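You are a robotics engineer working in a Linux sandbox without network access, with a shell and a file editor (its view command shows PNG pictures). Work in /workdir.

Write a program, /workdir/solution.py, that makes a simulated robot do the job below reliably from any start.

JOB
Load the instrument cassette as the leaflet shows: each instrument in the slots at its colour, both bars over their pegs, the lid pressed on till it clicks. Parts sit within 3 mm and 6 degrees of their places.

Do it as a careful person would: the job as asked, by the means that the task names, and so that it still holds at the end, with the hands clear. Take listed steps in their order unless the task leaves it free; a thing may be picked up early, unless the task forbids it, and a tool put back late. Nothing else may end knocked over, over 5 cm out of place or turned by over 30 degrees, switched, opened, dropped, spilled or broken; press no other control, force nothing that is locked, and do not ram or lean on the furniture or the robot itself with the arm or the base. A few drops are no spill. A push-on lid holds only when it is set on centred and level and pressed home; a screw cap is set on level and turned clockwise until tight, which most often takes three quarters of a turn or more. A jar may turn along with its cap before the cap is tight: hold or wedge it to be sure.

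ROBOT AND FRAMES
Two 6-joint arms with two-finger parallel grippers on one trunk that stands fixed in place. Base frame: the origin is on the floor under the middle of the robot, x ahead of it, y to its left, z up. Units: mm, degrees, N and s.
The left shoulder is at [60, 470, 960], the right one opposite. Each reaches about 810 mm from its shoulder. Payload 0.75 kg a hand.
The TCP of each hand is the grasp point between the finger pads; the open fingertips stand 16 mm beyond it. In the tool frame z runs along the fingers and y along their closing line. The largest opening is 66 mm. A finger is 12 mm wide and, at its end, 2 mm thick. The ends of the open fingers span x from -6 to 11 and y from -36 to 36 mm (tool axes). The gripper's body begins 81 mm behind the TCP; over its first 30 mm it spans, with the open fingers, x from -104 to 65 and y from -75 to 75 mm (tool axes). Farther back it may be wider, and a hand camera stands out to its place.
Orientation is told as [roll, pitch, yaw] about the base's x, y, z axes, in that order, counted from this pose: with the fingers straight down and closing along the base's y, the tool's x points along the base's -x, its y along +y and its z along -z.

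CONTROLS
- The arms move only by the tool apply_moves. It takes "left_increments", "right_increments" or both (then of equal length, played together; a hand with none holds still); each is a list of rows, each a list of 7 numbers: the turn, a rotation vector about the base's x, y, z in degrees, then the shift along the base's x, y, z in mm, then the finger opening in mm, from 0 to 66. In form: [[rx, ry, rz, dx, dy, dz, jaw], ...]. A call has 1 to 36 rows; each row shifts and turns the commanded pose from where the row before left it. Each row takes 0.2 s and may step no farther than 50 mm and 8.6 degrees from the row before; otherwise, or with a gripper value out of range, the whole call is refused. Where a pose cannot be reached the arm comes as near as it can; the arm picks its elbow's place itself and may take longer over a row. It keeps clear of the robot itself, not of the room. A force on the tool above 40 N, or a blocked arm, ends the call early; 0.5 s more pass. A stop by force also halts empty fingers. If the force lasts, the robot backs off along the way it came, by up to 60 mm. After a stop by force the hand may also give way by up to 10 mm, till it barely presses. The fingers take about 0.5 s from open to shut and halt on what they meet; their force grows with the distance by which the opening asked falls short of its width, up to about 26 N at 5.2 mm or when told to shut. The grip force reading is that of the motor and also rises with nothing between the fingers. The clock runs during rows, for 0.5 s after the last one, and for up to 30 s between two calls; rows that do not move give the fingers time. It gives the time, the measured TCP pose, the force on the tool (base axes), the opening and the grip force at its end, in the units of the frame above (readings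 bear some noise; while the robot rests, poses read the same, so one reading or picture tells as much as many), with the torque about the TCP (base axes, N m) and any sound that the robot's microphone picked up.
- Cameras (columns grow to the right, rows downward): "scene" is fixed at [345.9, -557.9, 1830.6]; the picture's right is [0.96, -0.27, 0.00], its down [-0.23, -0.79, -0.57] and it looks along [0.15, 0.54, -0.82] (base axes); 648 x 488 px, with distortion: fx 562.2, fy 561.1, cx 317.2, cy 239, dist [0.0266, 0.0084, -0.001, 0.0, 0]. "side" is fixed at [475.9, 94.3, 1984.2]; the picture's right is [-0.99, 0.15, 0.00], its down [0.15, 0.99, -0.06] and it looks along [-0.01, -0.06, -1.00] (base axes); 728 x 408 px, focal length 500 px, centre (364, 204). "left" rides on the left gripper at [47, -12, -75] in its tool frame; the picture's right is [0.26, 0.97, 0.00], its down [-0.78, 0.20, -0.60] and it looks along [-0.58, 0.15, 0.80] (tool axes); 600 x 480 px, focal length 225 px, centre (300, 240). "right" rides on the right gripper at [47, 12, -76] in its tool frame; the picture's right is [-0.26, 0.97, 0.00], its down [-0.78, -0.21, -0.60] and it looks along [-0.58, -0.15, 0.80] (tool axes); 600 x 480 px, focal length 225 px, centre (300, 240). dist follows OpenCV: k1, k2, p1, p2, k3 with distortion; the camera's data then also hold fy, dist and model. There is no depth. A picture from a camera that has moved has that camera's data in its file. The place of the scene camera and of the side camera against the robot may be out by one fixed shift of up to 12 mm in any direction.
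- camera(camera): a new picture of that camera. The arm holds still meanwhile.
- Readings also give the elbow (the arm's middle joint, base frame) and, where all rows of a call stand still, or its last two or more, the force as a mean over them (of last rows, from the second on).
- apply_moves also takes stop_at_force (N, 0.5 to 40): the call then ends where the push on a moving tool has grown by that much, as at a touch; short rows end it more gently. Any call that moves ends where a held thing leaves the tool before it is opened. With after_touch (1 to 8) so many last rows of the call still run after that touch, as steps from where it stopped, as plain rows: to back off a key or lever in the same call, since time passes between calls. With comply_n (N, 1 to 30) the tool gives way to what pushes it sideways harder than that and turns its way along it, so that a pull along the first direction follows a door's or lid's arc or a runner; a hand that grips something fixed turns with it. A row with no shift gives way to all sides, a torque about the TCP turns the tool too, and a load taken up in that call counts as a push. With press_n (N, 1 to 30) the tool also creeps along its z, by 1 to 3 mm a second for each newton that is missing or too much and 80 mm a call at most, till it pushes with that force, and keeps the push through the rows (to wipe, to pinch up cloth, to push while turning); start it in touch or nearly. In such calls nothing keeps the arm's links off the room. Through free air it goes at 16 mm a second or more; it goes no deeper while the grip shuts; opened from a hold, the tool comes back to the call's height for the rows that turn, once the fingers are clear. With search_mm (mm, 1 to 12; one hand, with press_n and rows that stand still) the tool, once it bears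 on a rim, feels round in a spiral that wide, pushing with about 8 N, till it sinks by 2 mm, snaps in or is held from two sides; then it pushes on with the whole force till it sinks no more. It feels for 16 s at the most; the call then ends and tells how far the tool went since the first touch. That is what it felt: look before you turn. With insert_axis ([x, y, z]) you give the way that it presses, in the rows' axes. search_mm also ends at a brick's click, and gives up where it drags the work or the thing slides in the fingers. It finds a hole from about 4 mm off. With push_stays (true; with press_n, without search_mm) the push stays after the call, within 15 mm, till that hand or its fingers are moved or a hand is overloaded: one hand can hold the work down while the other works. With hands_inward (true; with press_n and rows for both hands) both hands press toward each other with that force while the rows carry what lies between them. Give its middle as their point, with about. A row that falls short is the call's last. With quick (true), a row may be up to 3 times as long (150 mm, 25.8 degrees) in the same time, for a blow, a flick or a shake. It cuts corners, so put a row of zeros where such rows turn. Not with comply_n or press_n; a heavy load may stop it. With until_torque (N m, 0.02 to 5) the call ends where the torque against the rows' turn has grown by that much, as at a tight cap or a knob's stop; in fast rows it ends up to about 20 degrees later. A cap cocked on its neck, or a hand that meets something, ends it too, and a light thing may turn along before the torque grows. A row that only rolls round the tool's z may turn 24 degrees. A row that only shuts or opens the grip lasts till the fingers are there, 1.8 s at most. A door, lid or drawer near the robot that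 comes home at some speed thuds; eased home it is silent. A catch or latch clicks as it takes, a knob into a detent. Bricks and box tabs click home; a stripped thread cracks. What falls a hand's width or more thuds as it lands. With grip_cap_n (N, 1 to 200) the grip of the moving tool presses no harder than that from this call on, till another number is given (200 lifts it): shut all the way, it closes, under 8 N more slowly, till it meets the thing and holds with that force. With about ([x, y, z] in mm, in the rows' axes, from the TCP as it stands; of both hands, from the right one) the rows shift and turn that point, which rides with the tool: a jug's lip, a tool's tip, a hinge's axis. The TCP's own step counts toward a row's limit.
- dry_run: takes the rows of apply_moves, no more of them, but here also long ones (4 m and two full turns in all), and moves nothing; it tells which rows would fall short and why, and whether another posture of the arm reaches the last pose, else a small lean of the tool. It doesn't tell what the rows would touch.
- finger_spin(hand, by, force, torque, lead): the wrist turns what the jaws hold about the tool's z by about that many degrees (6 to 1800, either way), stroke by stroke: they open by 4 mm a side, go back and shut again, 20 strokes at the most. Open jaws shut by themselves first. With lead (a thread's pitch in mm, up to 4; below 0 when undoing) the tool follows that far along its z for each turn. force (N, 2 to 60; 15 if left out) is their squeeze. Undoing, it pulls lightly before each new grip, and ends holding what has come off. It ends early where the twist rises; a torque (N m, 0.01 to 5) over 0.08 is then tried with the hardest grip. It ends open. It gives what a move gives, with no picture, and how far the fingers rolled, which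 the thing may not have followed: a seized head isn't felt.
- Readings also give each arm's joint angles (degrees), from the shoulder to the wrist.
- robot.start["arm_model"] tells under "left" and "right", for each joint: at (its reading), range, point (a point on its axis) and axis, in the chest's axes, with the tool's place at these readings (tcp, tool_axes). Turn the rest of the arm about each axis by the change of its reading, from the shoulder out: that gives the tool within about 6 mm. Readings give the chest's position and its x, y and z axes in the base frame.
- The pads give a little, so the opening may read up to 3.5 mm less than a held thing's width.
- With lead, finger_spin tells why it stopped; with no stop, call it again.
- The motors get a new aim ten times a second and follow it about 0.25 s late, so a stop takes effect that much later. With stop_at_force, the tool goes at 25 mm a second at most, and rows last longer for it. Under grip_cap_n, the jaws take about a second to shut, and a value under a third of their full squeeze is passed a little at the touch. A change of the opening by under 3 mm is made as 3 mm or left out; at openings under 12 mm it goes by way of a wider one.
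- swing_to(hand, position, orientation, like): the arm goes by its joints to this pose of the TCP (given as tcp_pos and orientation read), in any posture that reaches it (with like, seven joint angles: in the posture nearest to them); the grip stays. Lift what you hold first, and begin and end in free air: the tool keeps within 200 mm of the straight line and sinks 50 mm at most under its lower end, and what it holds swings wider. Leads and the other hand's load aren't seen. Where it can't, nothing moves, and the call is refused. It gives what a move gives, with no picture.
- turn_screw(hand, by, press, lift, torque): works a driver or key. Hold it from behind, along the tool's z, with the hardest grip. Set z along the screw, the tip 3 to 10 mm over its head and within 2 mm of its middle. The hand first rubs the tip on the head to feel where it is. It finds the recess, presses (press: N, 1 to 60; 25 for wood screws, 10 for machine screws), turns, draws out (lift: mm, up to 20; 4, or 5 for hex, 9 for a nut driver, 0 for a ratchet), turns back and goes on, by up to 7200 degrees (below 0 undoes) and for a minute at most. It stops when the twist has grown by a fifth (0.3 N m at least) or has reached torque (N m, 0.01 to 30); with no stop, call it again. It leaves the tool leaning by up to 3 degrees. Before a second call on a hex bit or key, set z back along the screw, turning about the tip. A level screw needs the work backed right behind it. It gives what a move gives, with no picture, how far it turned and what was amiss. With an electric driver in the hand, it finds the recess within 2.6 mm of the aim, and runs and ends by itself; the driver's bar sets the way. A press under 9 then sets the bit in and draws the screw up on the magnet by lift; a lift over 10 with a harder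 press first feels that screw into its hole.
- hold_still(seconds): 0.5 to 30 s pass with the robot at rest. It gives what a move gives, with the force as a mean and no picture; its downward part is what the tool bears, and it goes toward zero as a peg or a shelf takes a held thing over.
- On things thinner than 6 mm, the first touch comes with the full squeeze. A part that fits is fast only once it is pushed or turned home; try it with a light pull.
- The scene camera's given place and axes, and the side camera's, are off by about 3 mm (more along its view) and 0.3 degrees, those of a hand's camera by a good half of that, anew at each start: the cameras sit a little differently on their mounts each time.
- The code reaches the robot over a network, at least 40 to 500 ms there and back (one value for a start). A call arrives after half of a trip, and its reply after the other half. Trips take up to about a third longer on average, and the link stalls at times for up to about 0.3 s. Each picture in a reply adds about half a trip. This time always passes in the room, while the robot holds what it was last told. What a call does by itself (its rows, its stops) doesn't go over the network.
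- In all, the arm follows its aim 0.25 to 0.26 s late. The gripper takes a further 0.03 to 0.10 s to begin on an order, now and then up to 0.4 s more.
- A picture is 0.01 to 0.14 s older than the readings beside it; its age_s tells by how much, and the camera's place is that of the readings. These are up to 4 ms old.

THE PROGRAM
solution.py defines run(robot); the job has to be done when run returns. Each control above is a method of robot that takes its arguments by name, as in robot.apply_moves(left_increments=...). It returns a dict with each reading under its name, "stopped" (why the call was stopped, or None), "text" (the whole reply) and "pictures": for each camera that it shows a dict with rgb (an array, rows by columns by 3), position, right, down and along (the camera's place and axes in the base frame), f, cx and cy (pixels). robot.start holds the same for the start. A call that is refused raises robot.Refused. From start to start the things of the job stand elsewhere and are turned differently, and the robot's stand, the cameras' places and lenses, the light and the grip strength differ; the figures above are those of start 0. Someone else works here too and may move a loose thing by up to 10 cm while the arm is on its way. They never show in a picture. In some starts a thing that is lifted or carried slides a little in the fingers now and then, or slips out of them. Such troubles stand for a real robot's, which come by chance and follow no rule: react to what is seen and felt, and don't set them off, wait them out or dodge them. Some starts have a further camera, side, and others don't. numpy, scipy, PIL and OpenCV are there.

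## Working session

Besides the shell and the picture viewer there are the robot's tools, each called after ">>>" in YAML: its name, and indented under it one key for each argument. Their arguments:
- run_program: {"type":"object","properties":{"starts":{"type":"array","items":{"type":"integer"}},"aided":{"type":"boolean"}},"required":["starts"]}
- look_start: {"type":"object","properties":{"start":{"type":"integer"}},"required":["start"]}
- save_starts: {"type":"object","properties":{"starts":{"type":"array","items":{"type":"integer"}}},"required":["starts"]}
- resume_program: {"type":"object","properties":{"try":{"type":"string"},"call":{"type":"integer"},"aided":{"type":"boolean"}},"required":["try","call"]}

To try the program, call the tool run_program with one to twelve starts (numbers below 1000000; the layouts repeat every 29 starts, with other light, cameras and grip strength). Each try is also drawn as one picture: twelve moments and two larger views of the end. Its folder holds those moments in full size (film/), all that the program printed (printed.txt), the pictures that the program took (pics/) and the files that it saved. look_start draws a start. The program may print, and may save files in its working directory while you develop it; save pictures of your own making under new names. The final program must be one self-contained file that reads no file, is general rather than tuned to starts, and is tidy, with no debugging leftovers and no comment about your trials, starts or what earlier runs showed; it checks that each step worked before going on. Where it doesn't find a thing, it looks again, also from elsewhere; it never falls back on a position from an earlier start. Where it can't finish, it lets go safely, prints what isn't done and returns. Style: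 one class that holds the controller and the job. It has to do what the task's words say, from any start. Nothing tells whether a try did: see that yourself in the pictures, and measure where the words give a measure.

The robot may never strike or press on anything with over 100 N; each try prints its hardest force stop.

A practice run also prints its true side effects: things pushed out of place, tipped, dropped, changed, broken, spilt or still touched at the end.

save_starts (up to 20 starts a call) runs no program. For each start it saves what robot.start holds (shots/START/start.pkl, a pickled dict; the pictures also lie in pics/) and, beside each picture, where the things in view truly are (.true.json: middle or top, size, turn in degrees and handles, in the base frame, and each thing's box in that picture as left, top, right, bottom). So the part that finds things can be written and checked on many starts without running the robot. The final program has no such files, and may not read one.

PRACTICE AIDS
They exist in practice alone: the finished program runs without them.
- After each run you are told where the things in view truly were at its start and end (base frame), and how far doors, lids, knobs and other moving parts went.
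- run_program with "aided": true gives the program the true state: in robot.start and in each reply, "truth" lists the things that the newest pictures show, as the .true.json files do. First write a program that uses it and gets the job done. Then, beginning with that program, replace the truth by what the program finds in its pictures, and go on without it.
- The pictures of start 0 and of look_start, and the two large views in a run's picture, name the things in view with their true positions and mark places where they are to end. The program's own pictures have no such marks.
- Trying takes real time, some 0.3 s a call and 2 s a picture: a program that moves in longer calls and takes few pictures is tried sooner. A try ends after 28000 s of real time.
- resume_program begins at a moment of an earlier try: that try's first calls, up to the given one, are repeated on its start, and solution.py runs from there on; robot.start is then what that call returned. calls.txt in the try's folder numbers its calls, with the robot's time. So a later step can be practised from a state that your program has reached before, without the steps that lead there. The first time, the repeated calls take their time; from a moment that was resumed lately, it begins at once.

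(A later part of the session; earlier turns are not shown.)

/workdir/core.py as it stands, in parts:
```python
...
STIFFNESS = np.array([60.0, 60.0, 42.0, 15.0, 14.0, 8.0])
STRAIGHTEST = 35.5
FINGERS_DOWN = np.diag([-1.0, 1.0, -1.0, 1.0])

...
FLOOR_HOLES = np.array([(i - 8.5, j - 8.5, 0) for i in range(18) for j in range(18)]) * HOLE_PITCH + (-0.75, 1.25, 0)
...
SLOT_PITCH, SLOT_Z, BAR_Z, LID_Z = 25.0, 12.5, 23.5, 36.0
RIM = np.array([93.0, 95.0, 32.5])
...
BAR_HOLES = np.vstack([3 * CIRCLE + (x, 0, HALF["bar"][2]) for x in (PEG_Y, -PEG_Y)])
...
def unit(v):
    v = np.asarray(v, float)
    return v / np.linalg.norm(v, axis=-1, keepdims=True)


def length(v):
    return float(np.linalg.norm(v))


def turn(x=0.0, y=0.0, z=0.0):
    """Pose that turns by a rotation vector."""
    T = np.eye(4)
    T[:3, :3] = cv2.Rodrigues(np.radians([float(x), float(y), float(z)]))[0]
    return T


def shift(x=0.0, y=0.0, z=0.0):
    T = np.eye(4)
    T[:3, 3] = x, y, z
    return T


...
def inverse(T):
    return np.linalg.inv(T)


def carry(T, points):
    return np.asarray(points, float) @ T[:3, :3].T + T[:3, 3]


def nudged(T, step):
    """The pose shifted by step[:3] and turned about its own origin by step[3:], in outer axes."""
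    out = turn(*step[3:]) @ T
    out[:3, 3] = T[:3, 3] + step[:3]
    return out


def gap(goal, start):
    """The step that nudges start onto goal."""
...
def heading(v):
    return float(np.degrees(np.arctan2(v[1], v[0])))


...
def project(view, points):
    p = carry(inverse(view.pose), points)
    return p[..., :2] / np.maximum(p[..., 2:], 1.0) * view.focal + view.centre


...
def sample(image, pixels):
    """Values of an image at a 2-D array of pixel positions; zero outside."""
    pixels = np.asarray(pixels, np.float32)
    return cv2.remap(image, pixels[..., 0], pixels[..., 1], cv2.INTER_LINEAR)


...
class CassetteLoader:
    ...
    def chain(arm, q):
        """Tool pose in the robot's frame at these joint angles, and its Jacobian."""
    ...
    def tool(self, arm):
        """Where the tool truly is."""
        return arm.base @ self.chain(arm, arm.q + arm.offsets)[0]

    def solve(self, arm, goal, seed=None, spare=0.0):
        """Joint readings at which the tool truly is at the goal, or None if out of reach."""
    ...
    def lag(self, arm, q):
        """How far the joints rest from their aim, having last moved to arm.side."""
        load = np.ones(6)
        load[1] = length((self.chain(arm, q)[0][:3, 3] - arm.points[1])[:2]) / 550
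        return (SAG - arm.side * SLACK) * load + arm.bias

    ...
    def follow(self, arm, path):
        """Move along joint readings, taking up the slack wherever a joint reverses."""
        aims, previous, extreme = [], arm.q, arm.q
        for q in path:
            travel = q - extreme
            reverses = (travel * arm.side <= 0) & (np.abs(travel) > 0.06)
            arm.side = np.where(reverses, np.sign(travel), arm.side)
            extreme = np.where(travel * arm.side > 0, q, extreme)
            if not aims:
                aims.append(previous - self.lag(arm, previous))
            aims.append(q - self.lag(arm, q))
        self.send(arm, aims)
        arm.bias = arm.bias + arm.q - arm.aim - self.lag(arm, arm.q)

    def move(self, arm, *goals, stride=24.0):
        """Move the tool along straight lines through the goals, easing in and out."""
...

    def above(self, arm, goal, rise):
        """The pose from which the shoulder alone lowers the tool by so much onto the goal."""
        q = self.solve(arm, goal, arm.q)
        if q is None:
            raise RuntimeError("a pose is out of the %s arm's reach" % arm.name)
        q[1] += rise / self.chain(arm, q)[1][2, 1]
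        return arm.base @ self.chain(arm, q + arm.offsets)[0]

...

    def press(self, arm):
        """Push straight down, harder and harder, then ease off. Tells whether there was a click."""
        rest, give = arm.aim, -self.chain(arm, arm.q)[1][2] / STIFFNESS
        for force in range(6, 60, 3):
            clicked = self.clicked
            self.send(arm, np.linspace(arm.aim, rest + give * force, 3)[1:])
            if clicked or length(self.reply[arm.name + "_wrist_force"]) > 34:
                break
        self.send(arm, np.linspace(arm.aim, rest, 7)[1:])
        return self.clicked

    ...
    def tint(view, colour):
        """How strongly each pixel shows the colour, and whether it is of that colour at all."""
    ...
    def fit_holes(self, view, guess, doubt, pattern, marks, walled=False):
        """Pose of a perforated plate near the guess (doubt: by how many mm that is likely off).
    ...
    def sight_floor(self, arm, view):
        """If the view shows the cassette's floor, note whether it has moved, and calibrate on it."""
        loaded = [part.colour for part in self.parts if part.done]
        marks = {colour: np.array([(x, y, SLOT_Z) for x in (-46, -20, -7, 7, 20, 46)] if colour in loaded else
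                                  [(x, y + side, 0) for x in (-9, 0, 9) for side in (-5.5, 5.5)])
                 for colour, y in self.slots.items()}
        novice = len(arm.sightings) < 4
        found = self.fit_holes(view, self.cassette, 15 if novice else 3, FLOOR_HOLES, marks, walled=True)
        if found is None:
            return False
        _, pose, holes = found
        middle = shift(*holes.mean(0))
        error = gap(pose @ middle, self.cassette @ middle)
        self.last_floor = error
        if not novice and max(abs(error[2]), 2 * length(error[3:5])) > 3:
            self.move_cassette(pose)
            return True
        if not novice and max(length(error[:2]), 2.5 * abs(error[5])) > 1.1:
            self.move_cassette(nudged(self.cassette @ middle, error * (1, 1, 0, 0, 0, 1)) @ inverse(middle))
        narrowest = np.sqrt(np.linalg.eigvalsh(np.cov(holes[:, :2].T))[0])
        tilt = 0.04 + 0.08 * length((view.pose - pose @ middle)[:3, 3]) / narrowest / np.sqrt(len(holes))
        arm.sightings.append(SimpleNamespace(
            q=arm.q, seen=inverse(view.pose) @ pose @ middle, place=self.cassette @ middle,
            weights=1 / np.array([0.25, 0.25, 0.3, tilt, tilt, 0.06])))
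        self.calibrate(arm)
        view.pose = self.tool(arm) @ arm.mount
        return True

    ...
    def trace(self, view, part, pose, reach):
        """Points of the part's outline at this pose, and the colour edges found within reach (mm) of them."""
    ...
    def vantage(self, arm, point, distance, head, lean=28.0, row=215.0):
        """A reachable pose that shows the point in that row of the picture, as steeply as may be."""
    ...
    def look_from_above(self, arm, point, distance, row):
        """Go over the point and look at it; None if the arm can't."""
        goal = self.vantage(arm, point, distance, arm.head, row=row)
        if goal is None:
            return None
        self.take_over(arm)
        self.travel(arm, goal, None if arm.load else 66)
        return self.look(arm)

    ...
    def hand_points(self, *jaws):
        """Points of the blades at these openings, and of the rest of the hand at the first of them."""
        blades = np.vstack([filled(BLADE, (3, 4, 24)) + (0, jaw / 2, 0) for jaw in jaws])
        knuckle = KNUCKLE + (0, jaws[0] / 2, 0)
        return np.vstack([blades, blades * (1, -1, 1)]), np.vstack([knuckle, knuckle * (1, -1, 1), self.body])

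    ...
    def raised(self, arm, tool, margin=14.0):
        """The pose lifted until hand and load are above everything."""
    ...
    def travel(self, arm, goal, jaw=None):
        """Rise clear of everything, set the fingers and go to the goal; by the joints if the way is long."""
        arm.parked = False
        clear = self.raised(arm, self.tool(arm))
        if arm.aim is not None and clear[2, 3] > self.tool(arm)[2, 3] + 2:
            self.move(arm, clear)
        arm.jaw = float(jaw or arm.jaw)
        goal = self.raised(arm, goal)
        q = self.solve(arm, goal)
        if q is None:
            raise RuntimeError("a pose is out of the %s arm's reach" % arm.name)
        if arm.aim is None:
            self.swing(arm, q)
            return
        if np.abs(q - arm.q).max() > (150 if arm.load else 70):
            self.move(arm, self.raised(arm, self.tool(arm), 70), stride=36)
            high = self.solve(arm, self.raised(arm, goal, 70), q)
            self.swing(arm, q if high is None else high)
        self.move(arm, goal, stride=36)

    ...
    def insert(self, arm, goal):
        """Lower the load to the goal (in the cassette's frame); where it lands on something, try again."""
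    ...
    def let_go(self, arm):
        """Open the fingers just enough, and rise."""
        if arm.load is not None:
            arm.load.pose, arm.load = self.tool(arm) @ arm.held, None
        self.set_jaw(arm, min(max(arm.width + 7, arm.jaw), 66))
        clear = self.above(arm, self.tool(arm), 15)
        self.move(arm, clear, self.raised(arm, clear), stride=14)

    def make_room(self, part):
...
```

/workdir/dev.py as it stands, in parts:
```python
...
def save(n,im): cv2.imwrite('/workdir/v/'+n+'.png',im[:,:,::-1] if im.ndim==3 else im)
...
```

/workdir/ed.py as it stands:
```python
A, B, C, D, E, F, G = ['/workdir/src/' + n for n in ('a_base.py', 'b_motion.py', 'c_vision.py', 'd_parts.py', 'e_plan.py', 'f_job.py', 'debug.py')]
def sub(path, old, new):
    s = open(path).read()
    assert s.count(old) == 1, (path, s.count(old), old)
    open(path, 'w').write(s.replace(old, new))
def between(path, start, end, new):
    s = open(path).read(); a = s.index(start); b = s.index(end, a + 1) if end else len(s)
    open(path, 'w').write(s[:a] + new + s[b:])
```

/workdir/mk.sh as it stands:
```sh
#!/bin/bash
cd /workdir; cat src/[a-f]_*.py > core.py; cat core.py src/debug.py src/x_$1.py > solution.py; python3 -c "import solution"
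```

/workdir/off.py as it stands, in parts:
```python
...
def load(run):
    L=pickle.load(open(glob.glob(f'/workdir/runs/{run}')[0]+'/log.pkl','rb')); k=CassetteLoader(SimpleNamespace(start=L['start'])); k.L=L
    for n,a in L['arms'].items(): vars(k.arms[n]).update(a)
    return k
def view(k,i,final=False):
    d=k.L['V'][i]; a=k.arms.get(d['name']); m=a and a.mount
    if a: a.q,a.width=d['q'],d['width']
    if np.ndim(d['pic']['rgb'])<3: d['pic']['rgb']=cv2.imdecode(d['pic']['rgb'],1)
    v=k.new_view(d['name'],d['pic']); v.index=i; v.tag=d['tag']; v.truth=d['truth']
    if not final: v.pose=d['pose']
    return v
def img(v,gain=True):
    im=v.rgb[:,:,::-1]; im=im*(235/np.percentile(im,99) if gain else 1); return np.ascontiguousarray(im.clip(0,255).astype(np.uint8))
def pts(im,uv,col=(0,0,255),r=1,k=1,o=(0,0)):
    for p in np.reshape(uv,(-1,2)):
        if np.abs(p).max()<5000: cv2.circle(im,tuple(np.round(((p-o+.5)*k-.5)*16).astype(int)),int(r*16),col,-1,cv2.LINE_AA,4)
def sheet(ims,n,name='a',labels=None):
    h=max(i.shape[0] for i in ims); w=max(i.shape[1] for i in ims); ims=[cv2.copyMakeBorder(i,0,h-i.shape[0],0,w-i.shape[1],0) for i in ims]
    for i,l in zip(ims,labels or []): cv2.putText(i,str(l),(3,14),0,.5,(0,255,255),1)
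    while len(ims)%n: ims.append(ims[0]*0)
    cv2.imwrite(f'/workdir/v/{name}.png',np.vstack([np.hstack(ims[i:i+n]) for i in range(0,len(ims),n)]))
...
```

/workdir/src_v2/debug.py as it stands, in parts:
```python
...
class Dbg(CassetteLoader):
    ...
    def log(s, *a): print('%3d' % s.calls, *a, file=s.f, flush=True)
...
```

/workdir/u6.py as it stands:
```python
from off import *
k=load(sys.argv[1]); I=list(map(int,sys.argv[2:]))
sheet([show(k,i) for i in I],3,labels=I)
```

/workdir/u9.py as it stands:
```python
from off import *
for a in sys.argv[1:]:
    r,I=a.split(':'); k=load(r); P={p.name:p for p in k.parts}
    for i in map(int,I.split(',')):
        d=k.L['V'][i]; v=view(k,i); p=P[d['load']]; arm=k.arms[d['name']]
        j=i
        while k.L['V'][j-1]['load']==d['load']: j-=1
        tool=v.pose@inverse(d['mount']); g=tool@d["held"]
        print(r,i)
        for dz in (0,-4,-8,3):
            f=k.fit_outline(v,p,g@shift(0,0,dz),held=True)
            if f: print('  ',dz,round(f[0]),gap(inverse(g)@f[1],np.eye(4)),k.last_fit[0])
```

```bash
cd /workdir && awk '/PLAN second/{f=1} f' runs/030_start193/log.txt | cut -c1-220 | head -50; python3 u6.py 030_start193 49 50 51 52 53 54
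```

```text
216 PLAN second bar left z [ 0.71  0.16 -0.69] y [-0.   -0.97 -0.22] off 20.0 jaw 24.0 goal [-34.    0.   23.5   0.    0.  -90. ] 0.2
221     floor v49 l None None mount [-1.27 -1.75  0.17]
221    spot v49 second bar [145.4  -7.3   6.5   0.   -0.  -90. ] ((333, 333, 340, 0.27, 1), array([ 0.16, -0.08]))
223     floor v50 l None None mount [-1.27 -1.75  0.17]
223    spot v50 second bar [145.1  -7.2   6.4  -0.    0.  -90.1] ((322, 312, 333, 0.18, 1), array([-0.28, -0.18]))
230    settle False 6 [-0.5  0.6 -3.2 -0.4  0.6 -3. ] -> [ 0.5 -0.9  6.3  0.7 -0.9  6.3] F [0.1, -0.2, -1.5]
231    lower -1.5 1 [ 0.9 -1.3 -1.6  1.  -1.3 -1.4] F [-2.9, 2.1, 4.3]
232    settle True 1 [ 0.9 -1.3 -1.6  1.  -1.3 -1.4] -> [ 0.3 -1.3 -1.7  0.4 -1.3 -1.6] F [-0.3, 0.2, 4.3]
232    lower -1.6 0 [ 0.3 -1.3 -1.7  0.4 -1.3 -1.6] F [-0.3, 0.2, 4.3]
232    settle True 0 [ 0.3 -1.3 -1.7  0.4 -1.3 -1.6] -> [ 0.3 -1.3 -1.7  0.4 -1.3 -1.6] F [-0.3, 0.2, 4.3]
233    jaw 0 13.0 26.5
237     floor v51 l (4, 29, 157, 7, 15) None mount [-1.27 -1.75  0.17]
237    hand v51 True change [ 1.01 -0.18  0.    0.   -0.    0.14] at [-34.7   1.1  58.1   0.3   0.2 -89.1] w 13.0 ((201, 176, 222, -0.13, 0), array([-3.22,  0.31, -0.  , -0.43, -0.58]))
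242     floor v52 l (3, 37, 96, 0, 7) None mount [-1.27 -1.75  0.17]
244     floor v53 l (1, 2, 22, 0, 1) None mount [-1.27 -1.75  0.17]
246     floor v54 l (1, 34, 100, 0, 7) None mount [-1.27 -1.75  0.17]
248     floor v55 l (1, 21, 51, 0, 0) None mount [-1.27 -1.75  0.17]
250     floor v56 l (0, 0, 4, 0, 0) None mount [-1.27 -1.75  0.17]
252     floor v57 l (0, 1, 9, 0, 0) None mount [-1.27 -1.75  0.17]
261    lower 25.3 3 [12.6 -2.5 25.3] F [-6.0, 8.2, 37.4]
262    jaw 20.0 18.7 0.1
264    jaw 25.7 23.7 0.0
266    jaw 30.9 28.1 0.0
268    jaw 35.3 32.2 0.1
270    jaw 39.5 35.9 0.0
272    jaw 43.1 39.5 0.1
274    !! 274 stopped in row 1 (left hand): the force on the tool passed its limit at 46 N (the readings are from after the stop); the commanded pose is now the measured one | ['stops so far: 1, the hardest at 46 N', 'st
275    text ['stops so far: 1, the hardest at 46 N']
276    text ['stops so far: 1, the hardest at 46 N']
276    jaw 53.8 53.8 0.1
277    text ['stops so far: 1, the hardest at 46 N']
278    text ['stops so far: 1, the hardest at 46 N']
278    jaw 60.8 60.6 0.0
278 FAILED sec 171.1 7.7 c216 p9
279    text ['stops so far: 1, the hardest at 46 N']
280    text ['stops so far: 1, the hardest at 46 N']
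280    jaw 66 65.3 0.0
281    text ['stops so far: 1, the hardest at 46 N']
282    text ['stops so far: 1, the hardest at 46 N']
282    jaw 66 65.3 0.0
283    text ['stops so far: 1, the hardest at 46 N']
284    text ['stops so far: 1, the hardest at 46 N']
284    jaw 66 65.3 0.0
```

View /workdir/v/a.png

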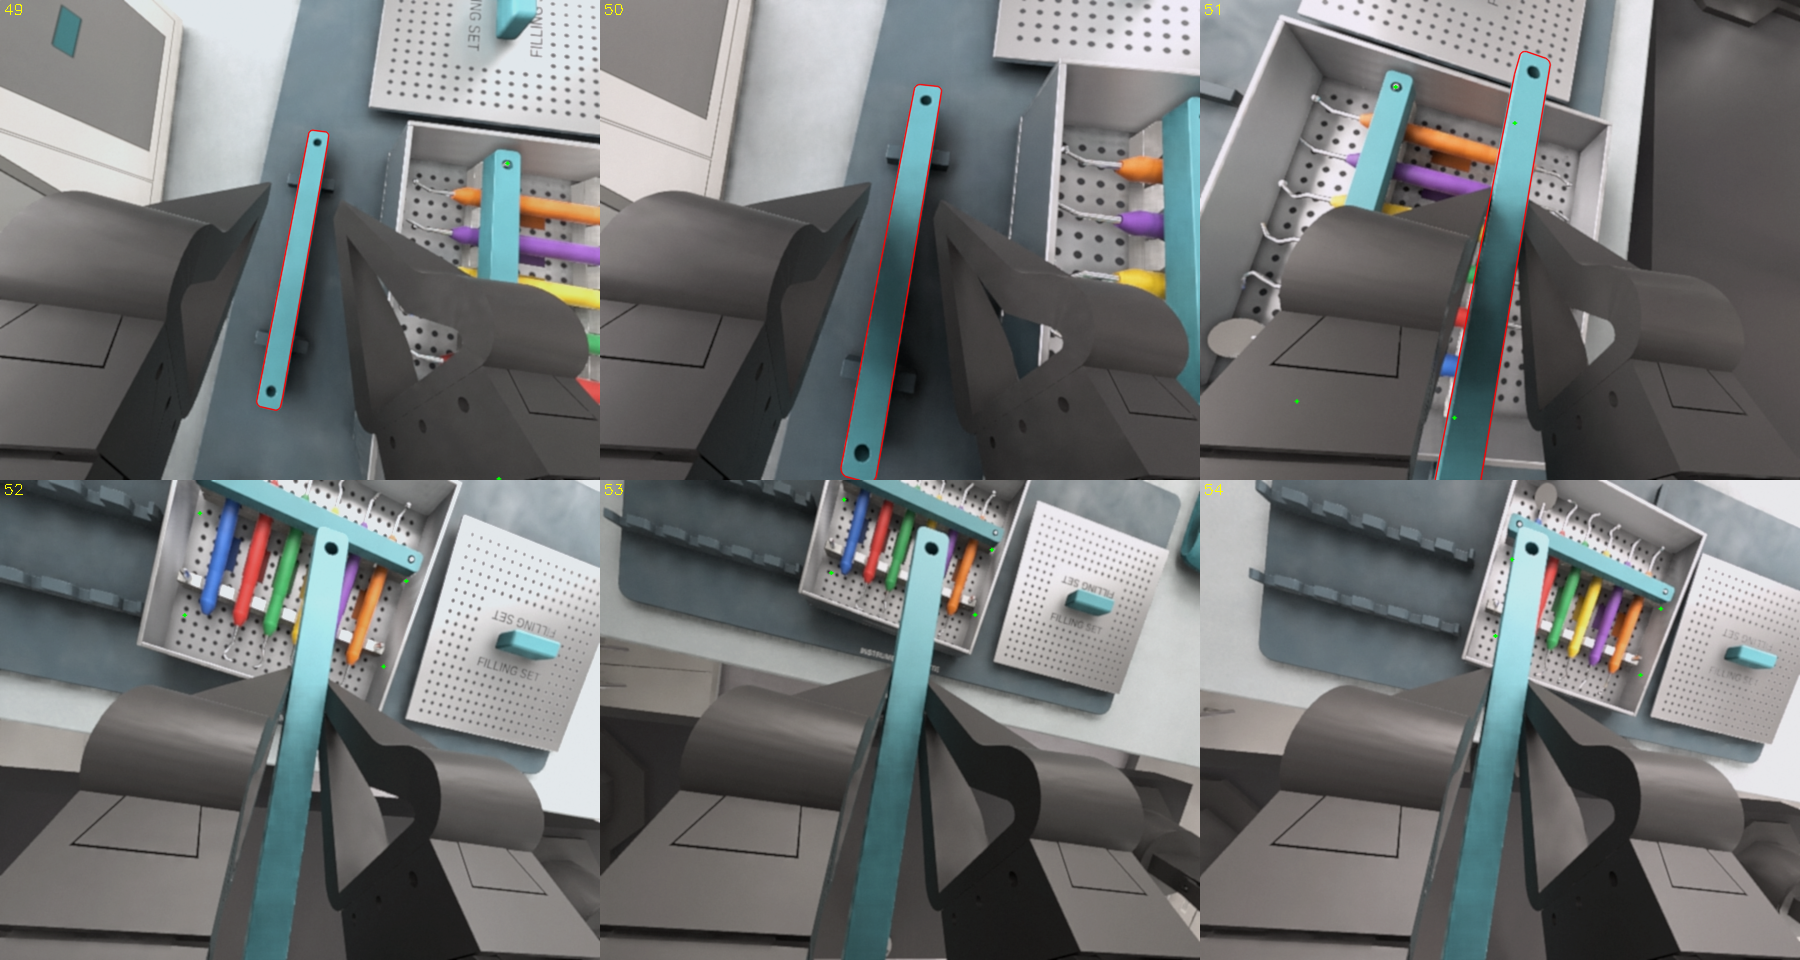

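```bash
cd /workdir && cat > /tmp/q.py <<'E'
import sys; sys.path.insert(0,'/workdir')
from off import *
k=load('030_start193'); a=k.left; d=k.L['V'][52]; P={p.name:p for p in k.parts}
for m in k.L['M']:
    if 234<=m[0]<=242:
        T0,T1=(a.base@k.chain(a,q+a.offsets)[0] for q in (m[2],m[8])); print(m[0],m[7],m[2],m[8])
        for f in (0,.1,.25,.5,1):
            T=nudged(T0,gap(T1,T0)*f); h=carry(T@d['held'],P['second bar'].hull); b=carry(T,np.vstack(k.hand_points(13))); print('   ',f,T[:3,3],h[h[:,2].argmin()],b[b[:,2].argmin()])
B=[]
for r in glob.glob('runs/0[23][90]_*'):
    if r.endswith('193'): continue
    try: B+=[m[5] for m in pickle.load(open(r+'/log.pkl','rb'))['M']]
    except Exception as e: pass
print(np.percentile(B,[0,.2,1,50,99,99.8,100],axis=0))
E
python3 /tmp/q.py; sed -n 236,244p runs/030_start193/calls.txt | cut -c1-200; ls runs/030_start193/film
```

```text
234 4 [ 35.6   53.22  40.52  36.19  57.43 100.28] [ 35.32  50.87  37.92  34.59  61.83 103.61]
    0 [143.61 -17.14  19.46] [138.12 -92.71  10.6 ] [137.53 -27.89   5.26]
    0.1 [143.23 -16.64  23.14] [137.72 -92.21  14.27] [137.14 -27.39   8.94]
    0.25 [142.65 -15.88  28.66] [137.11 -91.44  19.78] [136.55 -26.62  14.46]
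    0.5 [141.69 -14.61  37.85] [136.11 -90.17  28.96] [135.56 -25.35  23.66]
    1 [139.76 -12.08  56.25] [134.1  -87.63  47.32] [133.59 -22.8   42.06]
235 9 [ 35.32  50.87  37.92  34.59  61.83 103.61] [ 44.3   21.29  88.97  44.93  47.18 101.71]
    0 [139.76 -12.08  56.25] [134.1  -87.63  47.32] [133.59 -22.8   42.06]
    0.1 [122.34 -11.74  56.61] [116.63 -87.31  47.91] [115.9  -22.5   42.57]
    0.25 [ 96.22 -11.23  57.14] [ 90.44 -86.84  48.8 ] [ 89.36 -22.04  43.34]
    0.5 [ 52.67 -10.39  58.03] [ 46.82 -86.05  50.29] [ 45.15 -21.28  44.65]
    1 [-34.42  -8.69  59.82] [-42.7   87.35  52.75] [-43.2  -19.76  47.38]
237 4 [ 44.3   21.29  88.97  44.93  47.18 101.71] [ 44.31  18.7   82.04  39.21  54.36 110.31]
    0 [-34.42  -8.69  59.82] [-42.7   87.35  52.75] [-43.2  -19.76  47.38]
    0.1 [-34.38  -8.71  65.25] [-42.62  87.34  58.25] [-43.17 -19.76  52.8 ]
    0.25 [-34.32  -8.74  73.4 ] [-42.78  86.42  66.49] [-43.12 -19.77  60.95]
    0.5 [-34.23  -8.79  86.99] [-40.31 -84.52  80.2 ] [-43.04 -19.79  74.52]
    1 [-34.05  -8.88 114.16] [-40.   -85.47 107.14] [-42.89 -19.82 101.66]
238 35 [ 44.31  18.7   82.04  39.21  54.36 110.31] [  67.9    22.45   66.23  -26.9    78.41 -117.39]
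    0 [-34.05  -8.88 114.16] [-40.   -85.47 107.14] [-42.89 -19.82 101.66]
    0.1 [-38.2   -8.38 115.92] [-20.4  -84.12 106.94] [-27.81 -17.37 103.06]
    0.25 [-44.42  -7.64 118.57] [-10.1  -76.94 106.2 ] [-32.75 -13.61 105.06]
    0.5 [-54.79  -6.4  122.99] [  2.07 -56.97 104.47] [-42.69  -6.92 108.58]
    1 [-75.53  -3.92 131.82] [ -2.8   -8.73 102.46] [-68.7    5.04 116.74]
240 2 [  67.9    22.45   66.23  -26.9    78.41 -117.39] [  67.95   22.48   68.38  -27.33   76.02 -116.28]
    0 [-75.53  -3.92 131.82] [ -2.8   -8.73 102.46] [-68.7    5.04 116.74]
    0.1 [-75.45  -4.06 130.73] [ -2.68   0.04 101.42] [-68.6    4.89 115.65]
    0.25 [-75.32  -4.28 129.09] [-2.52 -0.22 99.85] [-68.46   4.66 114.01]
    0.5 [-75.11  -4.63 126.36] [-2.27 -0.64 97.23] [-68.23   4.28 111.28]
    1 [-74.7   -5.35 120.91] [-1.76 -1.49 92.  ] [-67.75   3.52 105.83]
242 6 [  67.95   22.48   68.38  -27.33   76.02 -116.28] [  75.29   17.52   61.92  -28.37   90.49 -114.9 ]
    0 [-74.7   -5.35 120.91] [-1.76 -1.49 92.  ] [-67.75   3.52 105.83]
    0.1 [-81.2   -4.79 128.21] [-8.27 -0.85 99.29] [-74.27   4.11 113.14]
    0.25 [-90.96  -3.95 139.16] [-18.05   0.12 110.22] [-84.04   4.99 124.11]
    0.5 [-107.23   -2.55  157.41] [-34.36  -7.21 128.4 ] [-100.4   -11.53  142.34]
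    1 [-139.76    0.26  193.91] [-66.92  -3.99 164.75] [-132.94   -8.58  178.75]
[[-1.31 -4.94 -3.52 -1.59 -1.74 -1.42]
 [-0.6  -2.12 -2.66 -1.24 -0.98 -0.94]
 [-0.38 -0.52 -1.93 -0.87 -0.66 -0.7 ]
 [ 0.03  0.2  -0.12 -0.02  0.06  0.05]
 [ 0.51  1.22  0.95  0.68  0.92  0.93]
 [ 0.72  1.51  1.58  1.02  1.21  1.13]
 [ 1.37  1.82  2.61  1.36  2.09  1.73]]
236 429.2 s apply_moves
237 429.2 s camera
238 431.5 s apply_moves
239 439.3 s apply_moves
240 440.2 s apply_moves
241 441.8 s apply_moves
242 441.9 s camera
243 444.4 s apply_moves
244 444.5 s camera
00_0s.png
01_29s.png
02_58s.png
03_87s.png
04_112s.png
05_141s.png
06_181s.png
07_224s.png
08_278s.png
09_348s.png
10_431s.png
11_515s.png
```

```bash
cd /workdir && cat > /tmp/q.py <<'E'
import sys; sys.path.insert(0,'/workdir')
from off import *
k=load('030_start193'); a=k.left; d=k.L['V'][52]; P={p.name:p for p in k.parts}
for m in k.L['M']:
    if m[0]==238:
        for f in np.linspace(0,1,9):
            T=a.base@k.chain(a,m[2]*(1-f)+m[8]*f+a.offsets)[0]; h=carry(T@d['held'],P['second bar'].hull); print('   ',f,T[:3,3],h[h[:,2].argmin()])
E
python3 /tmp/q.py
cat > u13.py <<'E'
from off import *
R=[]
for r in sorted(sum((glob.glob(f'runs/{a}') for a in sys.argv[2:]),[])):
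    r=r[5:]; k=load(r); k.slots=k.L['slots']
    for i,d in enumerate(k.L['V']):
        if i<30 or d['tag']=='lid' and d['load']: continue
        v=view(k,i); C=d['cassette']
        loaded=[n.split()[0] for n,T in d['parts'].items() if T is not None and n!=d['load'] and np.abs((inverse(C)@T)[:2,3]).max()<80]
        if 'lid' in loaded: continue
        marks = {c: np.array([(x, y, SLOT_Z) for x in (-46, -20, -7, 7, 20, 46)] if c in loaded else [(x, y + s, 0) for x in (-9, 0, 9) for s in (-5.5, 5.5)]) for c, y in k.slots.items()}
        row=[]
        for G in (C,shift(17,-12)@C@turn(z=4)):
            k.last_holes=None; f=k.fit_holes(v,G,3,FLOOR_HOLES,marks,walled=True)
            row+=[-1 if k.last_holes is None else k.last_holes[0], -1 if f is None else length((f[1]-C)[:2,3])]
        R.append([bool(d['load']),'bar' in d['tag']]+row)
        if max(row[1],row[3])>4: print(r,i,np.round(row,1),k.last_holes)
R=np.array(R,float); np.save(sys.argv[1],R)
for l in (0,1):
    for b in (0,1):
        S=R[(R[:,0]==l)&(R[:,1]==b)]; print('load',l,'bar',b,len(S),'lattice',(S[:,2]>=0).sum(),'ok',(S[:,3]>=0).sum(),'moved ok',((S[:,5]>=0)&(S[:,5]<4)).sum(),'margins',np.percentile(S[S[:,2]>=0,2],[0,5,25,50]))
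E
python3 u13.py /tmp/old '030*'
```

```text
    0.0 [-34.05  -8.88 114.16] [-40.   -85.47 107.14]
    0.125 [-49.12 -11.78 105.74] [-83.76 -76.5   82.03]
    0.25 [-60.64 -12.31  99.3 ] [-109.65  -52.11   53.75]
    0.375 [-68.7  -11.24  95.5 ] [-112.92  -19.7    31.38]
    0.5 [-73.65  -9.3   94.91] [-95.79  10.06  22.05]
    0.625 [-76.01  -7.15  98.01] [-74.35  27.05  27.3 ]
    0.75 [-76.53  -5.31 105.11] [-42.73  33.19  45.87]
    0.875 [-76.06  -4.17 116.38] [-16.44  22.86  73.38]
    1.0 [-75.53  -3.92 131.82] [ -2.8   -8.73 102.46]
load 0 bar 0 126 lattice 74 ok 74 moved ok 74 margins [24.   26.65 33.25 38.  ]
load 0 bar 1 88 lattice 55 ok 52 moved ok 44 margins [ 0.  11.7 23.  43. ]
load 1 bar 0 72 lattice 71 ok 71 moved ok 72 margins [24. 26. 29. 31.]
load 1 bar 1 67 lattice 67 ok 56 moved ok 53 margins [ 0.   1.  22.5 31. ]
```

```bash
cd /workdir && python3 - <<'E'
from ed import *
between(C,"        def showing(spots):","        away = project(",'''        high, low = view.rgb.max(2), view.rgb.min(2)
        plain = cv2.erode((high - low < 0.15 * (high + 60)).astype(np.float32), np.ones((3, 3), np.uint8))

        def showing(spots, mask):
            visible = sample(view.free * mask, project(view, carry(lattice, spots + steps))) > 0.5
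            if walled:
                rim = spots + (eye - spots) * (RIM[2] - spots[:, 2:]) / (eye - spots)[..., 2:]
                visible &= np.all(np.abs(rim[..., :2]) < RIM[:2] - 6.5, -1)
            return visible & np.all(np.abs(spots + steps) < extent - 4, -1)

        distances, match = cKDTree(holes).query(pattern + steps, distance_upper_bound=1)
        visible = showing(pattern, plain)
        matched = sum(showing(spots, self.tint(view, colour)[1]).sum(1) for colour, spots in marks.items())
        marked = matched + showing(np.vstack(list(marks.values())), plain).sum(1)
''')
E
./mk.sh job; python3 u13.py /tmp/new '030*'
```

```text
030_start193 52 [ 2.  -1.   8.  22.7] (8, 58, 114, 22, 22)
030_start193 53 [ 4.  23.1  8.  23.1] (8, 38, 106, 20, 20)
030_start193 54 [ 2. -1.  5. 23.] (5, 63, 142, 23, 25)
030_start193 56 [ 2.  -1.   8.  22.8] (8, 44, 69, 16, 16)
load 0 bar 0 126 lattice 74 ok 74 moved ok 74 margins [26. 27. 33. 36.]
load 0 bar 1 88 lattice 55 ok 53 moved ok 49 margins [16.  18.7 27.5 39. ]
load 1 bar 0 72 lattice 71 ok 71 moved ok 72 margins [22.  24.5 28.  30. ]
load 1 bar 1 67 lattice 67 ok 59 moved ok 58 margins [ 2.   2.3 25.  30. ]
```

```bash
cd /workdir && python3 - <<'E'
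from ed import *
between(C,"        loaded = [part.colour","        novice =",'''        marks = {colour: np.array([(x, y + side, 0) for x in (-9, 0, 9) for side in (-5.5, 5.5)])
                 for colour, y in self.slots.items()}
        for part in self.parts[:-1]:
            if part.done:
                marks[part.colour] = carry(part.home, np.outer(np.linspace(-0.85, 0.85, 8), part.half * (1, 0, 0)))
''')
sub('u13.py',"        row=[]\n","""        for p in k.parts[:-1]:
            if p.name.split()[0] in loaded: marks[p.colour]=carry(inverse(C)@d['parts'][p.name], np.outer(np.linspace(-0.85, 0.85, 8), p.half * (1, 0, 0)))
        row=[]
""")
# swing clearance, heading with a load
sub(E,'''            self.move(arm, self.raised(arm, self.tool(arm), 70), stride=36)
            high = self.solve(arm, self.raised(arm, goal, 70), q)
''','''            margin = 150 if arm.load else 70
            self.move(arm, self.raised(arm, self.tool(arm), margin), stride=36)
            high = self.solve(arm, self.raised(arm, goal, margin), q)
''')
sub(E,"        goal = self.vantage(arm, point, distance, arm.head, row=row)\n","        goal = self.vantage(arm, point, distance, heading(self.tool(arm)[:, 0]) if arm.load else arm.head, row=row)\n")
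# bias wind-up
sub(B,"        arm.bias = arm.bias + arm.q - arm.aim - self.lag(arm, arm.q)\n","        arm.bias = np.clip(arm.bias + arm.q - arm.aim - self.lag(arm, arm.q), *BIAS_RANGE)\n")
sub(A,"STRAIGHTEST = 35.5\n","BIAS_RANGE = (-1.0, -1.2, -3.0, -1.6, -1.6, -1.6), (1.0, 2.0, 2.4, 1.6, 1.8, 1.8)\nSTRAIGHTEST = 35.5\n")
between(B,"    def above(self","    def press(self",'''    def hoisted(self, arm, q, rise):
        """The joint readings with the tool so much higher, by the shoulder alone."""
        return q + np.eye(6)[1] * rise / self.chain(arm, q)[1][2, 1]

    def hoist(self, arm, rise):
        self.follow(arm, np.linspace(arm.q, self.hoisted(arm, arm.q, rise), int(abs(rise) / 2.5) + 2)[1:])

    def above(self, arm, goal, rise):
        """The pose from which the shoulder alone lowers the tool by so much onto the goal."""
        q = self.solve(arm, goal, arm.q)
        if q is None:
            raise RuntimeError("a pose is out of the %s arm's reach" % arm.name)
        return arm.base @ self.chain(arm, self.hoisted(arm, q, rise) + arm.offsets)[0]

    def lower(self, arm, goal, points):
        """Lower the points (tool frame) to the goal by the shoulder alone. Returns the height that is left."""
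        def left():
            return np.mean(carry(self.tool(arm), points)[:, 2] - carry(goal, points)[:, 2])

        bias = arm.bias
        for _ in range(3):
            height = left()
            if height < 1.0:
                break
            self.hoist(arm, -height)
            if left() > max(height - 0.7, 2.5) or self.reply[arm.name + "_wrist_force"][2] > 14:
                break
        arm.bias = bias
        return left()

''')
sub(F,'''        clear = self.above(arm, self.tool(arm), 15)
        self.move(arm, clear, self.raised(arm, clear), stride=14)
''','''        self.hoist(arm, 15)
        self.move(arm, self.raised(arm, self.tool(arm)), stride=14)
''')
E
./mk.sh job; python3 u13.py /tmp/new '030*' '029*'; grep -n "" runs/030_start188/log.txt | awk '/PLAN second/{f=1} /PLAN lid/{f=0} f' | grep -v floor | cut -c1-190 | head -50
```

```text
029_start148 56 [12.   0.   5.   9.5] (5, 39, 69, 12, 17)
029_start172 54 [ 5.   9.5 10.   9.5] (10, 87, 130, 37, 37)
030_start193 52 [ 7.  22.7 13.  22.7] (13, 58, 114, 34, 34)
030_start193 53 [ 9.  23.1 11.  23.1] (11, 38, 106, 32, 32)
030_start193 54 [ 0. -1.  7. 23.] (7, 63, 142, 33, 36)
030_start193 55 [ 3.  -1.   6.  23.1] (6, 59, 135, 44, 44)
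030_start193 56 [ 7.  22.8 18.  22.8] (18, 44, 69, 26, 26)
load 0 bar 0 256 lattice 151 ok 149 moved ok 149 margins [25. 28. 34. 39.]
load 0 bar 1 191 lattice 129 ok 125 moved ok 113 margins [ 5. 16. 27. 47.]
load 1 bar 0 146 lattice 145 ok 144 moved ok 145 margins [22. 27. 29. 31.]
load 1 bar 1 135 lattice 135 ok 129 moved ok 126 margins [ 0.  15.5 25.  30. ]
189:249 PLAN second bar left z [ 0.66  0.   -0.75] y [-0. -1. -0.] off 20.0 jaw 26.0 goal [-34.   -0.   23.5   0.    0.  -90. ] 0.2
191:254    spot v50 second bar [145.9  -7.2   6.9  -0.    0.  -89.8] ((331, 331, 340, -0.07, 1), array([-0.68, -0.23]))
193:256    spot v51 second bar [145.6  -7.3   6.7  -0.    0.  -89.8] ((334, 328, 340, -0.26, 1), array([-0.95, -0.19]))
194:263    settle False 6 [-0.7 -1.2 -6.1 -0.6 -1.2 -6.1] -> [-1.1 -1.3 -1.8 -0.8 -1.3 -1.9] F [-4.9, 1.6, 0.0]
195:266    lower -1.4 3 [-0.9 -1.5 -1.3 -0.5 -1.5 -1.6] F [-3.4, 0.8, 0.1]
196:267    settle True 1 [-0.9 -1.5 -1.3 -0.5 -1.5 -1.6] -> [ 0.7 -0.1 -3.   0.6 -0.1 -2.9] F [-2.5, 1.3, 0.8]
197:267    lower -2.9 0 [ 0.7 -0.1 -3.   0.6 -0.1 -2.9] F [-2.5, 1.3, 0.8]
198:267    settle True 0 [ 0.7 -0.1 -3.   0.6 -0.1 -2.9] -> [ 0.7 -0.1 -3.   0.6 -0.1 -2.9] F [-2.5, 1.3, 0.8]
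199:268    jaw 0 12.9 25.2
201:272    hand v52 True change [ 2.63 -0.25 -3.31  0.   -0.45  0.22] at [-34.1  -4.7  56.3   0.5   1.1 -89.7] w 12.9 ((256, 226, 278, -0.38, 1), array([-2.71,  0.89,  0.02,  0.16,  0.19]))
203:275    hand v53 True change [ 0.23  0.12 -0.12  0.    0.32 -0.11] at [-33.   -1.6  38.4   1.2   0.6 -90.1] w 12.9 ((271, 249, 298, 0.36, 1), array([ 0.14,  0.12, -3.07,  0.63,  0.26]))
204:285    settle True 10 [ 0.6 -1.3  2.2  0.7 -1.3  3.2] -> [ 0.5 -0.   0.3  0.1 -0.   0.8] F [2.2, -1.4, -1.0]
205:287    lower 3.4 2 [ 3.  -1.5  4.2  1.  -1.5  2.7] F [-1.9, 1.1, 5.6]
207:289    hand v54 True change [ 0.35  0.03 -0.22  0.    0.39 -0.16] at [-33.1  -0.8  37.7   1.4   0.6 -90.2] w 12.9 ((270, 247, 299, 0.41, 1), array([ 0.27,  0.04, -3.13,  0.85,  0.34]))
208:290    settle True 1 [ 0.4 -0.5  1.4  0.8 -0.5  2.4] -> [-0.4 -0.2  0.9  0.5 -0.2  2.2] F [3.0, -1.8, -1.2]
209:292    lower 3.4 2 [ 0.1 -0.3  3.5 -0.5 -0.3  3.4] F [-3.4, 2.8, 7.1]
210:293    jaw 19.9 19.9 0.1
212:299    spot v55 second bar [-34.    2.8  32.9   0.   -0.  -89.8] ((340, 335, 340, -0.09, 1), array([0.94, 0.21]))
213:299 PLAN second bar left z [ 0.5   0.   -0.87] y [-0. -1. -0.] off 20.0 jaw 26.0 goal [-34.   -0.   23.5   0.    0.  -90. ] 0.2
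215:304    spot v56 second bar [-34.    2.9  32.4   0.    0.  -89.9] ((340, 339, 340, -0.0, 1), array([-0.01, -0.03]))
217:306    spot v57 second bar [-33.9   2.9  32.5   0.   -0.  -89.8] ((338, 338, 340, 0.0, 1), array([0.06, 0.05]))
218:308    settle True 1 [-0.9 -1.  -0.8 -0.6 -1.  -0.9] -> [ 0.4  0.3 -2.4  0.4  0.3 -2.4] F [4.0, -2.5, 0.1]
219:309    lower -0.3 1 [-0.4  1.  -0.3 -0.7  1.  -0.3] F [0.2, 1.6, 1.4]
220:309    settle True 0 [-0.4  1.  -0.3 -0.7  1.  -0.3] -> [-0.4  1.  -0.3 -0.7  1.  -0.3] F [0.2, 1.6, 1.4]
221:309    lower -0.3 0 [-0.4  1.  -0.3 -0.7  1.  -0.3] F [0.2, 1.6, 1.4]
222:309    settle True 0 [-0.4  1.  -0.3 -0.7  1.  -0.3] -> [-0.4  1.  -0.3 -0.7  1.  -0.3] F [0.2, 1.6, 1.4]
223:310    jaw 0 12.9 25.4
225:314    hand v58 True change [ 0.78  0.45  0.23 -0.   -0.12 -0.36] at [-31.6  -0.8  55.3   0.2   0.3 -90.3] w 12.9 ((284, 277, 292, -0.06, 1), array([ 0.7 ,  0.45, -2.72, -0.17, -0.19]))
227:317    hand v59 True change [-0.04 -0.08 -0.24  0.    0.03  0.03] at [-34.3   0.2  36.4   1.    1.  -89.8] w 12.9 ((279, 278, 292, -0.09, 1), array([-0.15, -0.07, -3.19,  0.04, -0.07]))
228:329    settle False 12 [-0.4  0.5  0.7 -0.9  0.5  0.7] -> [-0.4  0.5  1.   1.   0.5  1.5] F [3.6, -2.1, 0.5]
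229:330    lower 0.3 1 [-1.3  0.3  0.5  1.3  0.3  0.2] F [0.3, 0.5, 1.5]
230:331    jaw 19.9 19.9 0.1
232:337    spot v60 second bar [-33.9   0.1  23.1   0.    0.  -89.9] ((340, 254, 340, -0.1, 1), array([ 1.12, -0.07]))
233:337 ok sec 0.2 -0.4 c249 p11
235:339    spot v61 first bar [ 34.4   0.1  22.9  -0.    0.  -89.6] ((340, 278, 340, -0.13, 1), array([-0.11, -0.38]))
236:339    spot v61 second bar [-33.6   0.1  23.7   0.    0.  -89.9] ((340, 298, 340, -0.64, 1), array([ 3.43, -0.68]))
```

```bash
cd /workdir && sed -i 's/(0,-4,-8,3)/(0,-3.5,-7,-10.5,3)/' u9.py && python3 u9.py 030_start188:52,53 && cat > u14.py <<'E'
from off import *
ims=[]
for a in sys.argv[1:]:
    r,i=a.split(':'); i=int(i)
    k=load(r); P={p.name:p for p in k.parts}; d=k.L['V'][i]; v=view(k,i); p=P[d['fits'][0][0]]; T=d['fits'][0][1]
    pt,ed,no,vis=k.trace(v,p,T,1.2); z=2; o=np.array([150,0])
    im=cv2.resize(img(v)[:,150:420],None,fx=z,fy=z,interpolation=cv2.INTER_CUBIC); pts(im,ed,k=z,o=o,r=1.5)
    cv2.polylines(im,[cv2.convexHull((((project(v,carry(T,p.hull))-o+.5)*z-.5)*16).astype(np.int32))],True,(0,255,255),1,cv2.LINE_AA,4); pts(im,project(v,carry(T,BAR_HOLES)),(0,255,255),k=z,o=o); ims.append(im)
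sheet(ims,min(3,len(ims)))
E
python3 u14.py 030_start188:52 030_start188:53
```

```text
030_start188 52
   0 -39 [-0.1   0.01  0.02 -0.   -0.14  0.15] (277, 249, 288, -0.06, 1)
   -3.5 -68 [ 2.32 -0.42 -2.86  0.   -0.5   0.22] (276, 239, 298, 0.36, 1)
   -7 -64 [ 2.19 -0.43 -2.96  0.   -0.56  0.24] (276, 244, 298, 0.38, 1)
   -10.5 -249 [ -2.36  -1.48 -10.49   0.     0.62   0.05] (244, 213, 301, 1.52, 0)
   3 -56 [-1.5   0.2   1.5  -0.   -0.16  0.17] (255, 226, 276, -0.29, 1)
030_start188 53
   0 -59 [ 0.36  0.02 -0.14  0.    0.32 -0.09] (273, 248, 298, 0.37, 1)
   -3.5 -59 [ 0.26  0.01 -0.2   0.    0.24 -0.07] (273, 249, 298, 0.38, 1)
   -7 -58 [ 0.15  0.   -0.26  0.    0.16 -0.06] (273, 251, 298, 0.4, 1)
   -10.5 -246 [ 1.45 -1.08 -7.75  0.    0.29 -0.05] (222, 203, 303, 1.44, 1)
   3 -58 [ 0.47  0.02 -0.1   0.    0.4  -0.1 ] (272, 249, 298, 0.36, 1)
```

View /workdir/v/a.png

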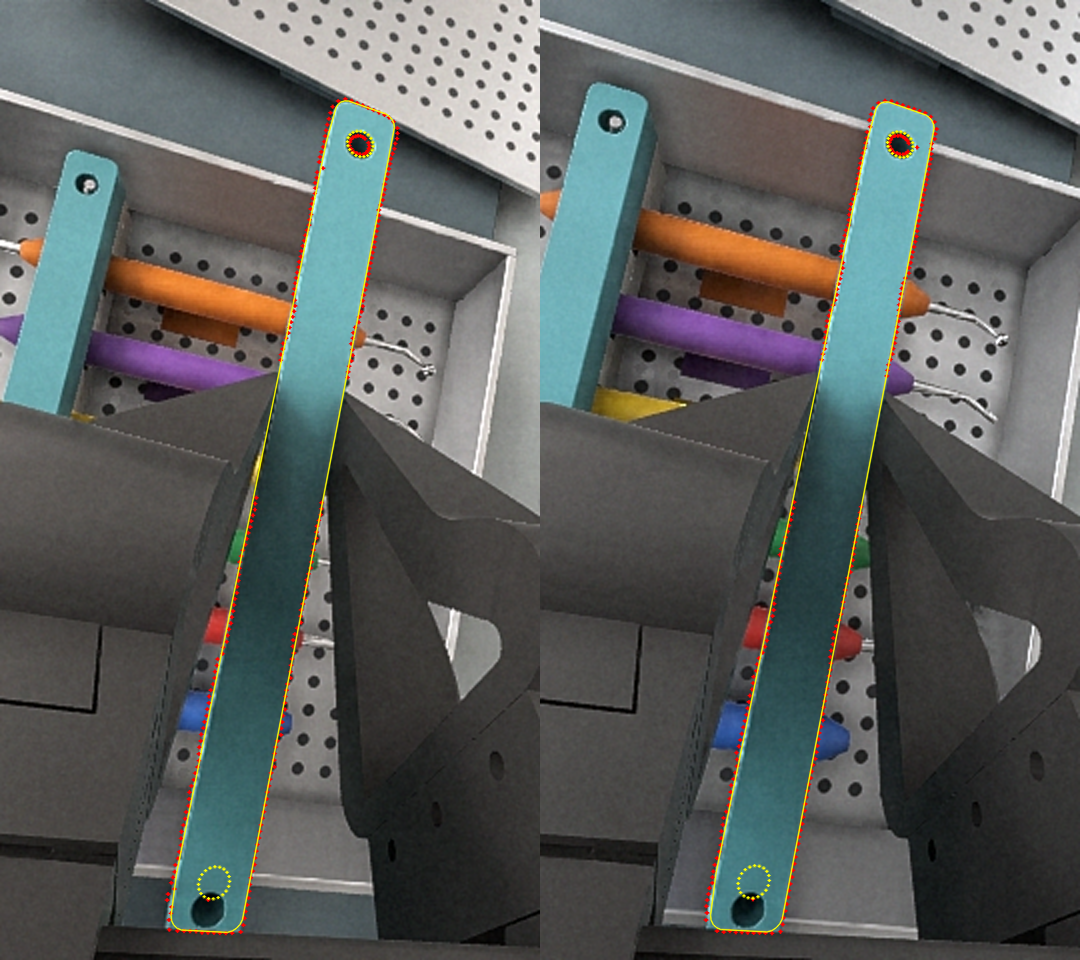

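```bash
cd /workdir && cat > /tmp/q.py <<'E'
import sys; sys.path.insert(0,'/workdir')
from off import *
ims=[];Lb=[]
for r,I in [('030_start188',(52,50,55,4)),('024_start118',(51,))]:
    k=load(r)
    for i in I:
        d=k.L['V'][i]; v=view(k,i); im=img(v); im=(255*(im/255.)**.6).astype(np.uint8); im[v.free<.5,2]=140; ims.append(im[300:]); Lb.append('%s:%d w%.0f'%(r[-3:],i,d['width']))
        print(r,i,v.focal,v.centre,d['pic'].get('dist'),d['mount'][:3,3],[unit(d['mount'][:3,:3]@np.append((np.array(p)-v.centre)/v.focal,1)) for p in [(210,464),(410,470)]])
F=[]
for n in range(40):
    s=pickle.load(open(f'shots/{n}/start.pkl','rb')); F.append([s['pictures'][h]['f'] for h in('left','right')])
print(np.sort(np.ravel(F)))
sheet(ims,2,labels=Lb)
E
python3 /tmp/q.py
```

```text
030_start188 52 [225.2 225.2] [299.5 239.5] None [ 48.81 -12.6  -78.91] [array([-0.99, -0.02,  0.14]), array([-0.82,  0.55,  0.13])]
030_start188 50 [225.2 225.2] [299.5 239.5] None [ 48.72 -12.76 -78.31] [array([-0.99, -0.02,  0.14]), array([-0.82,  0.55,  0.13])]
030_start188 55 [225.2 225.2] [299.5 239.5] None [ 48.72 -12.92 -78.28] [array([-0.99, -0.02,  0.14]), array([-0.82,  0.55,  0.13])]
030_start188 4 [225.2 225.2] [299.5 239.5] None [ 48.18  11.58 -76.6 ] [array([-0.85, -0.51,  0.14]), array([-0.99,  0.07,  0.13])]
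024_start118 51 [225.2 225.2] [299.5 239.5] None [ 48.14 -14.64 -79.05] [array([-0.99, -0.02,  0.14]), array([-0.82,  0.55,  0.12])]
[225.2 225.2 225.2 225.2 225.2 225.2 225.2 225.2 225.2 225.2 225.2 225.2 225.2 225.2 225.2 225.2 225.2 225.2 225.2 225.2 225.2 225.2 225.2 225.2 225.2 225.2 225.2 225.2 225.2 225.2 225.2 225.2 225.2
 225.2 225.2 225.2 225.2 225.2 225.2 225.2 225.2 225.2 225.2 225.2 225.2 225.2 225.2 225.2 225.2 225.2 225.2 225.2 225.2 225.2 225.2 225.2 225.2 225.2 225.2 225.2 225.2 225.2 225.2 225.2 225.2 225.2
 225.2 225.2 225.2 225.2 225.2 225.2 225.2 225.2 225.2 225.2 225.2 225.2 225.2 225.2]
```

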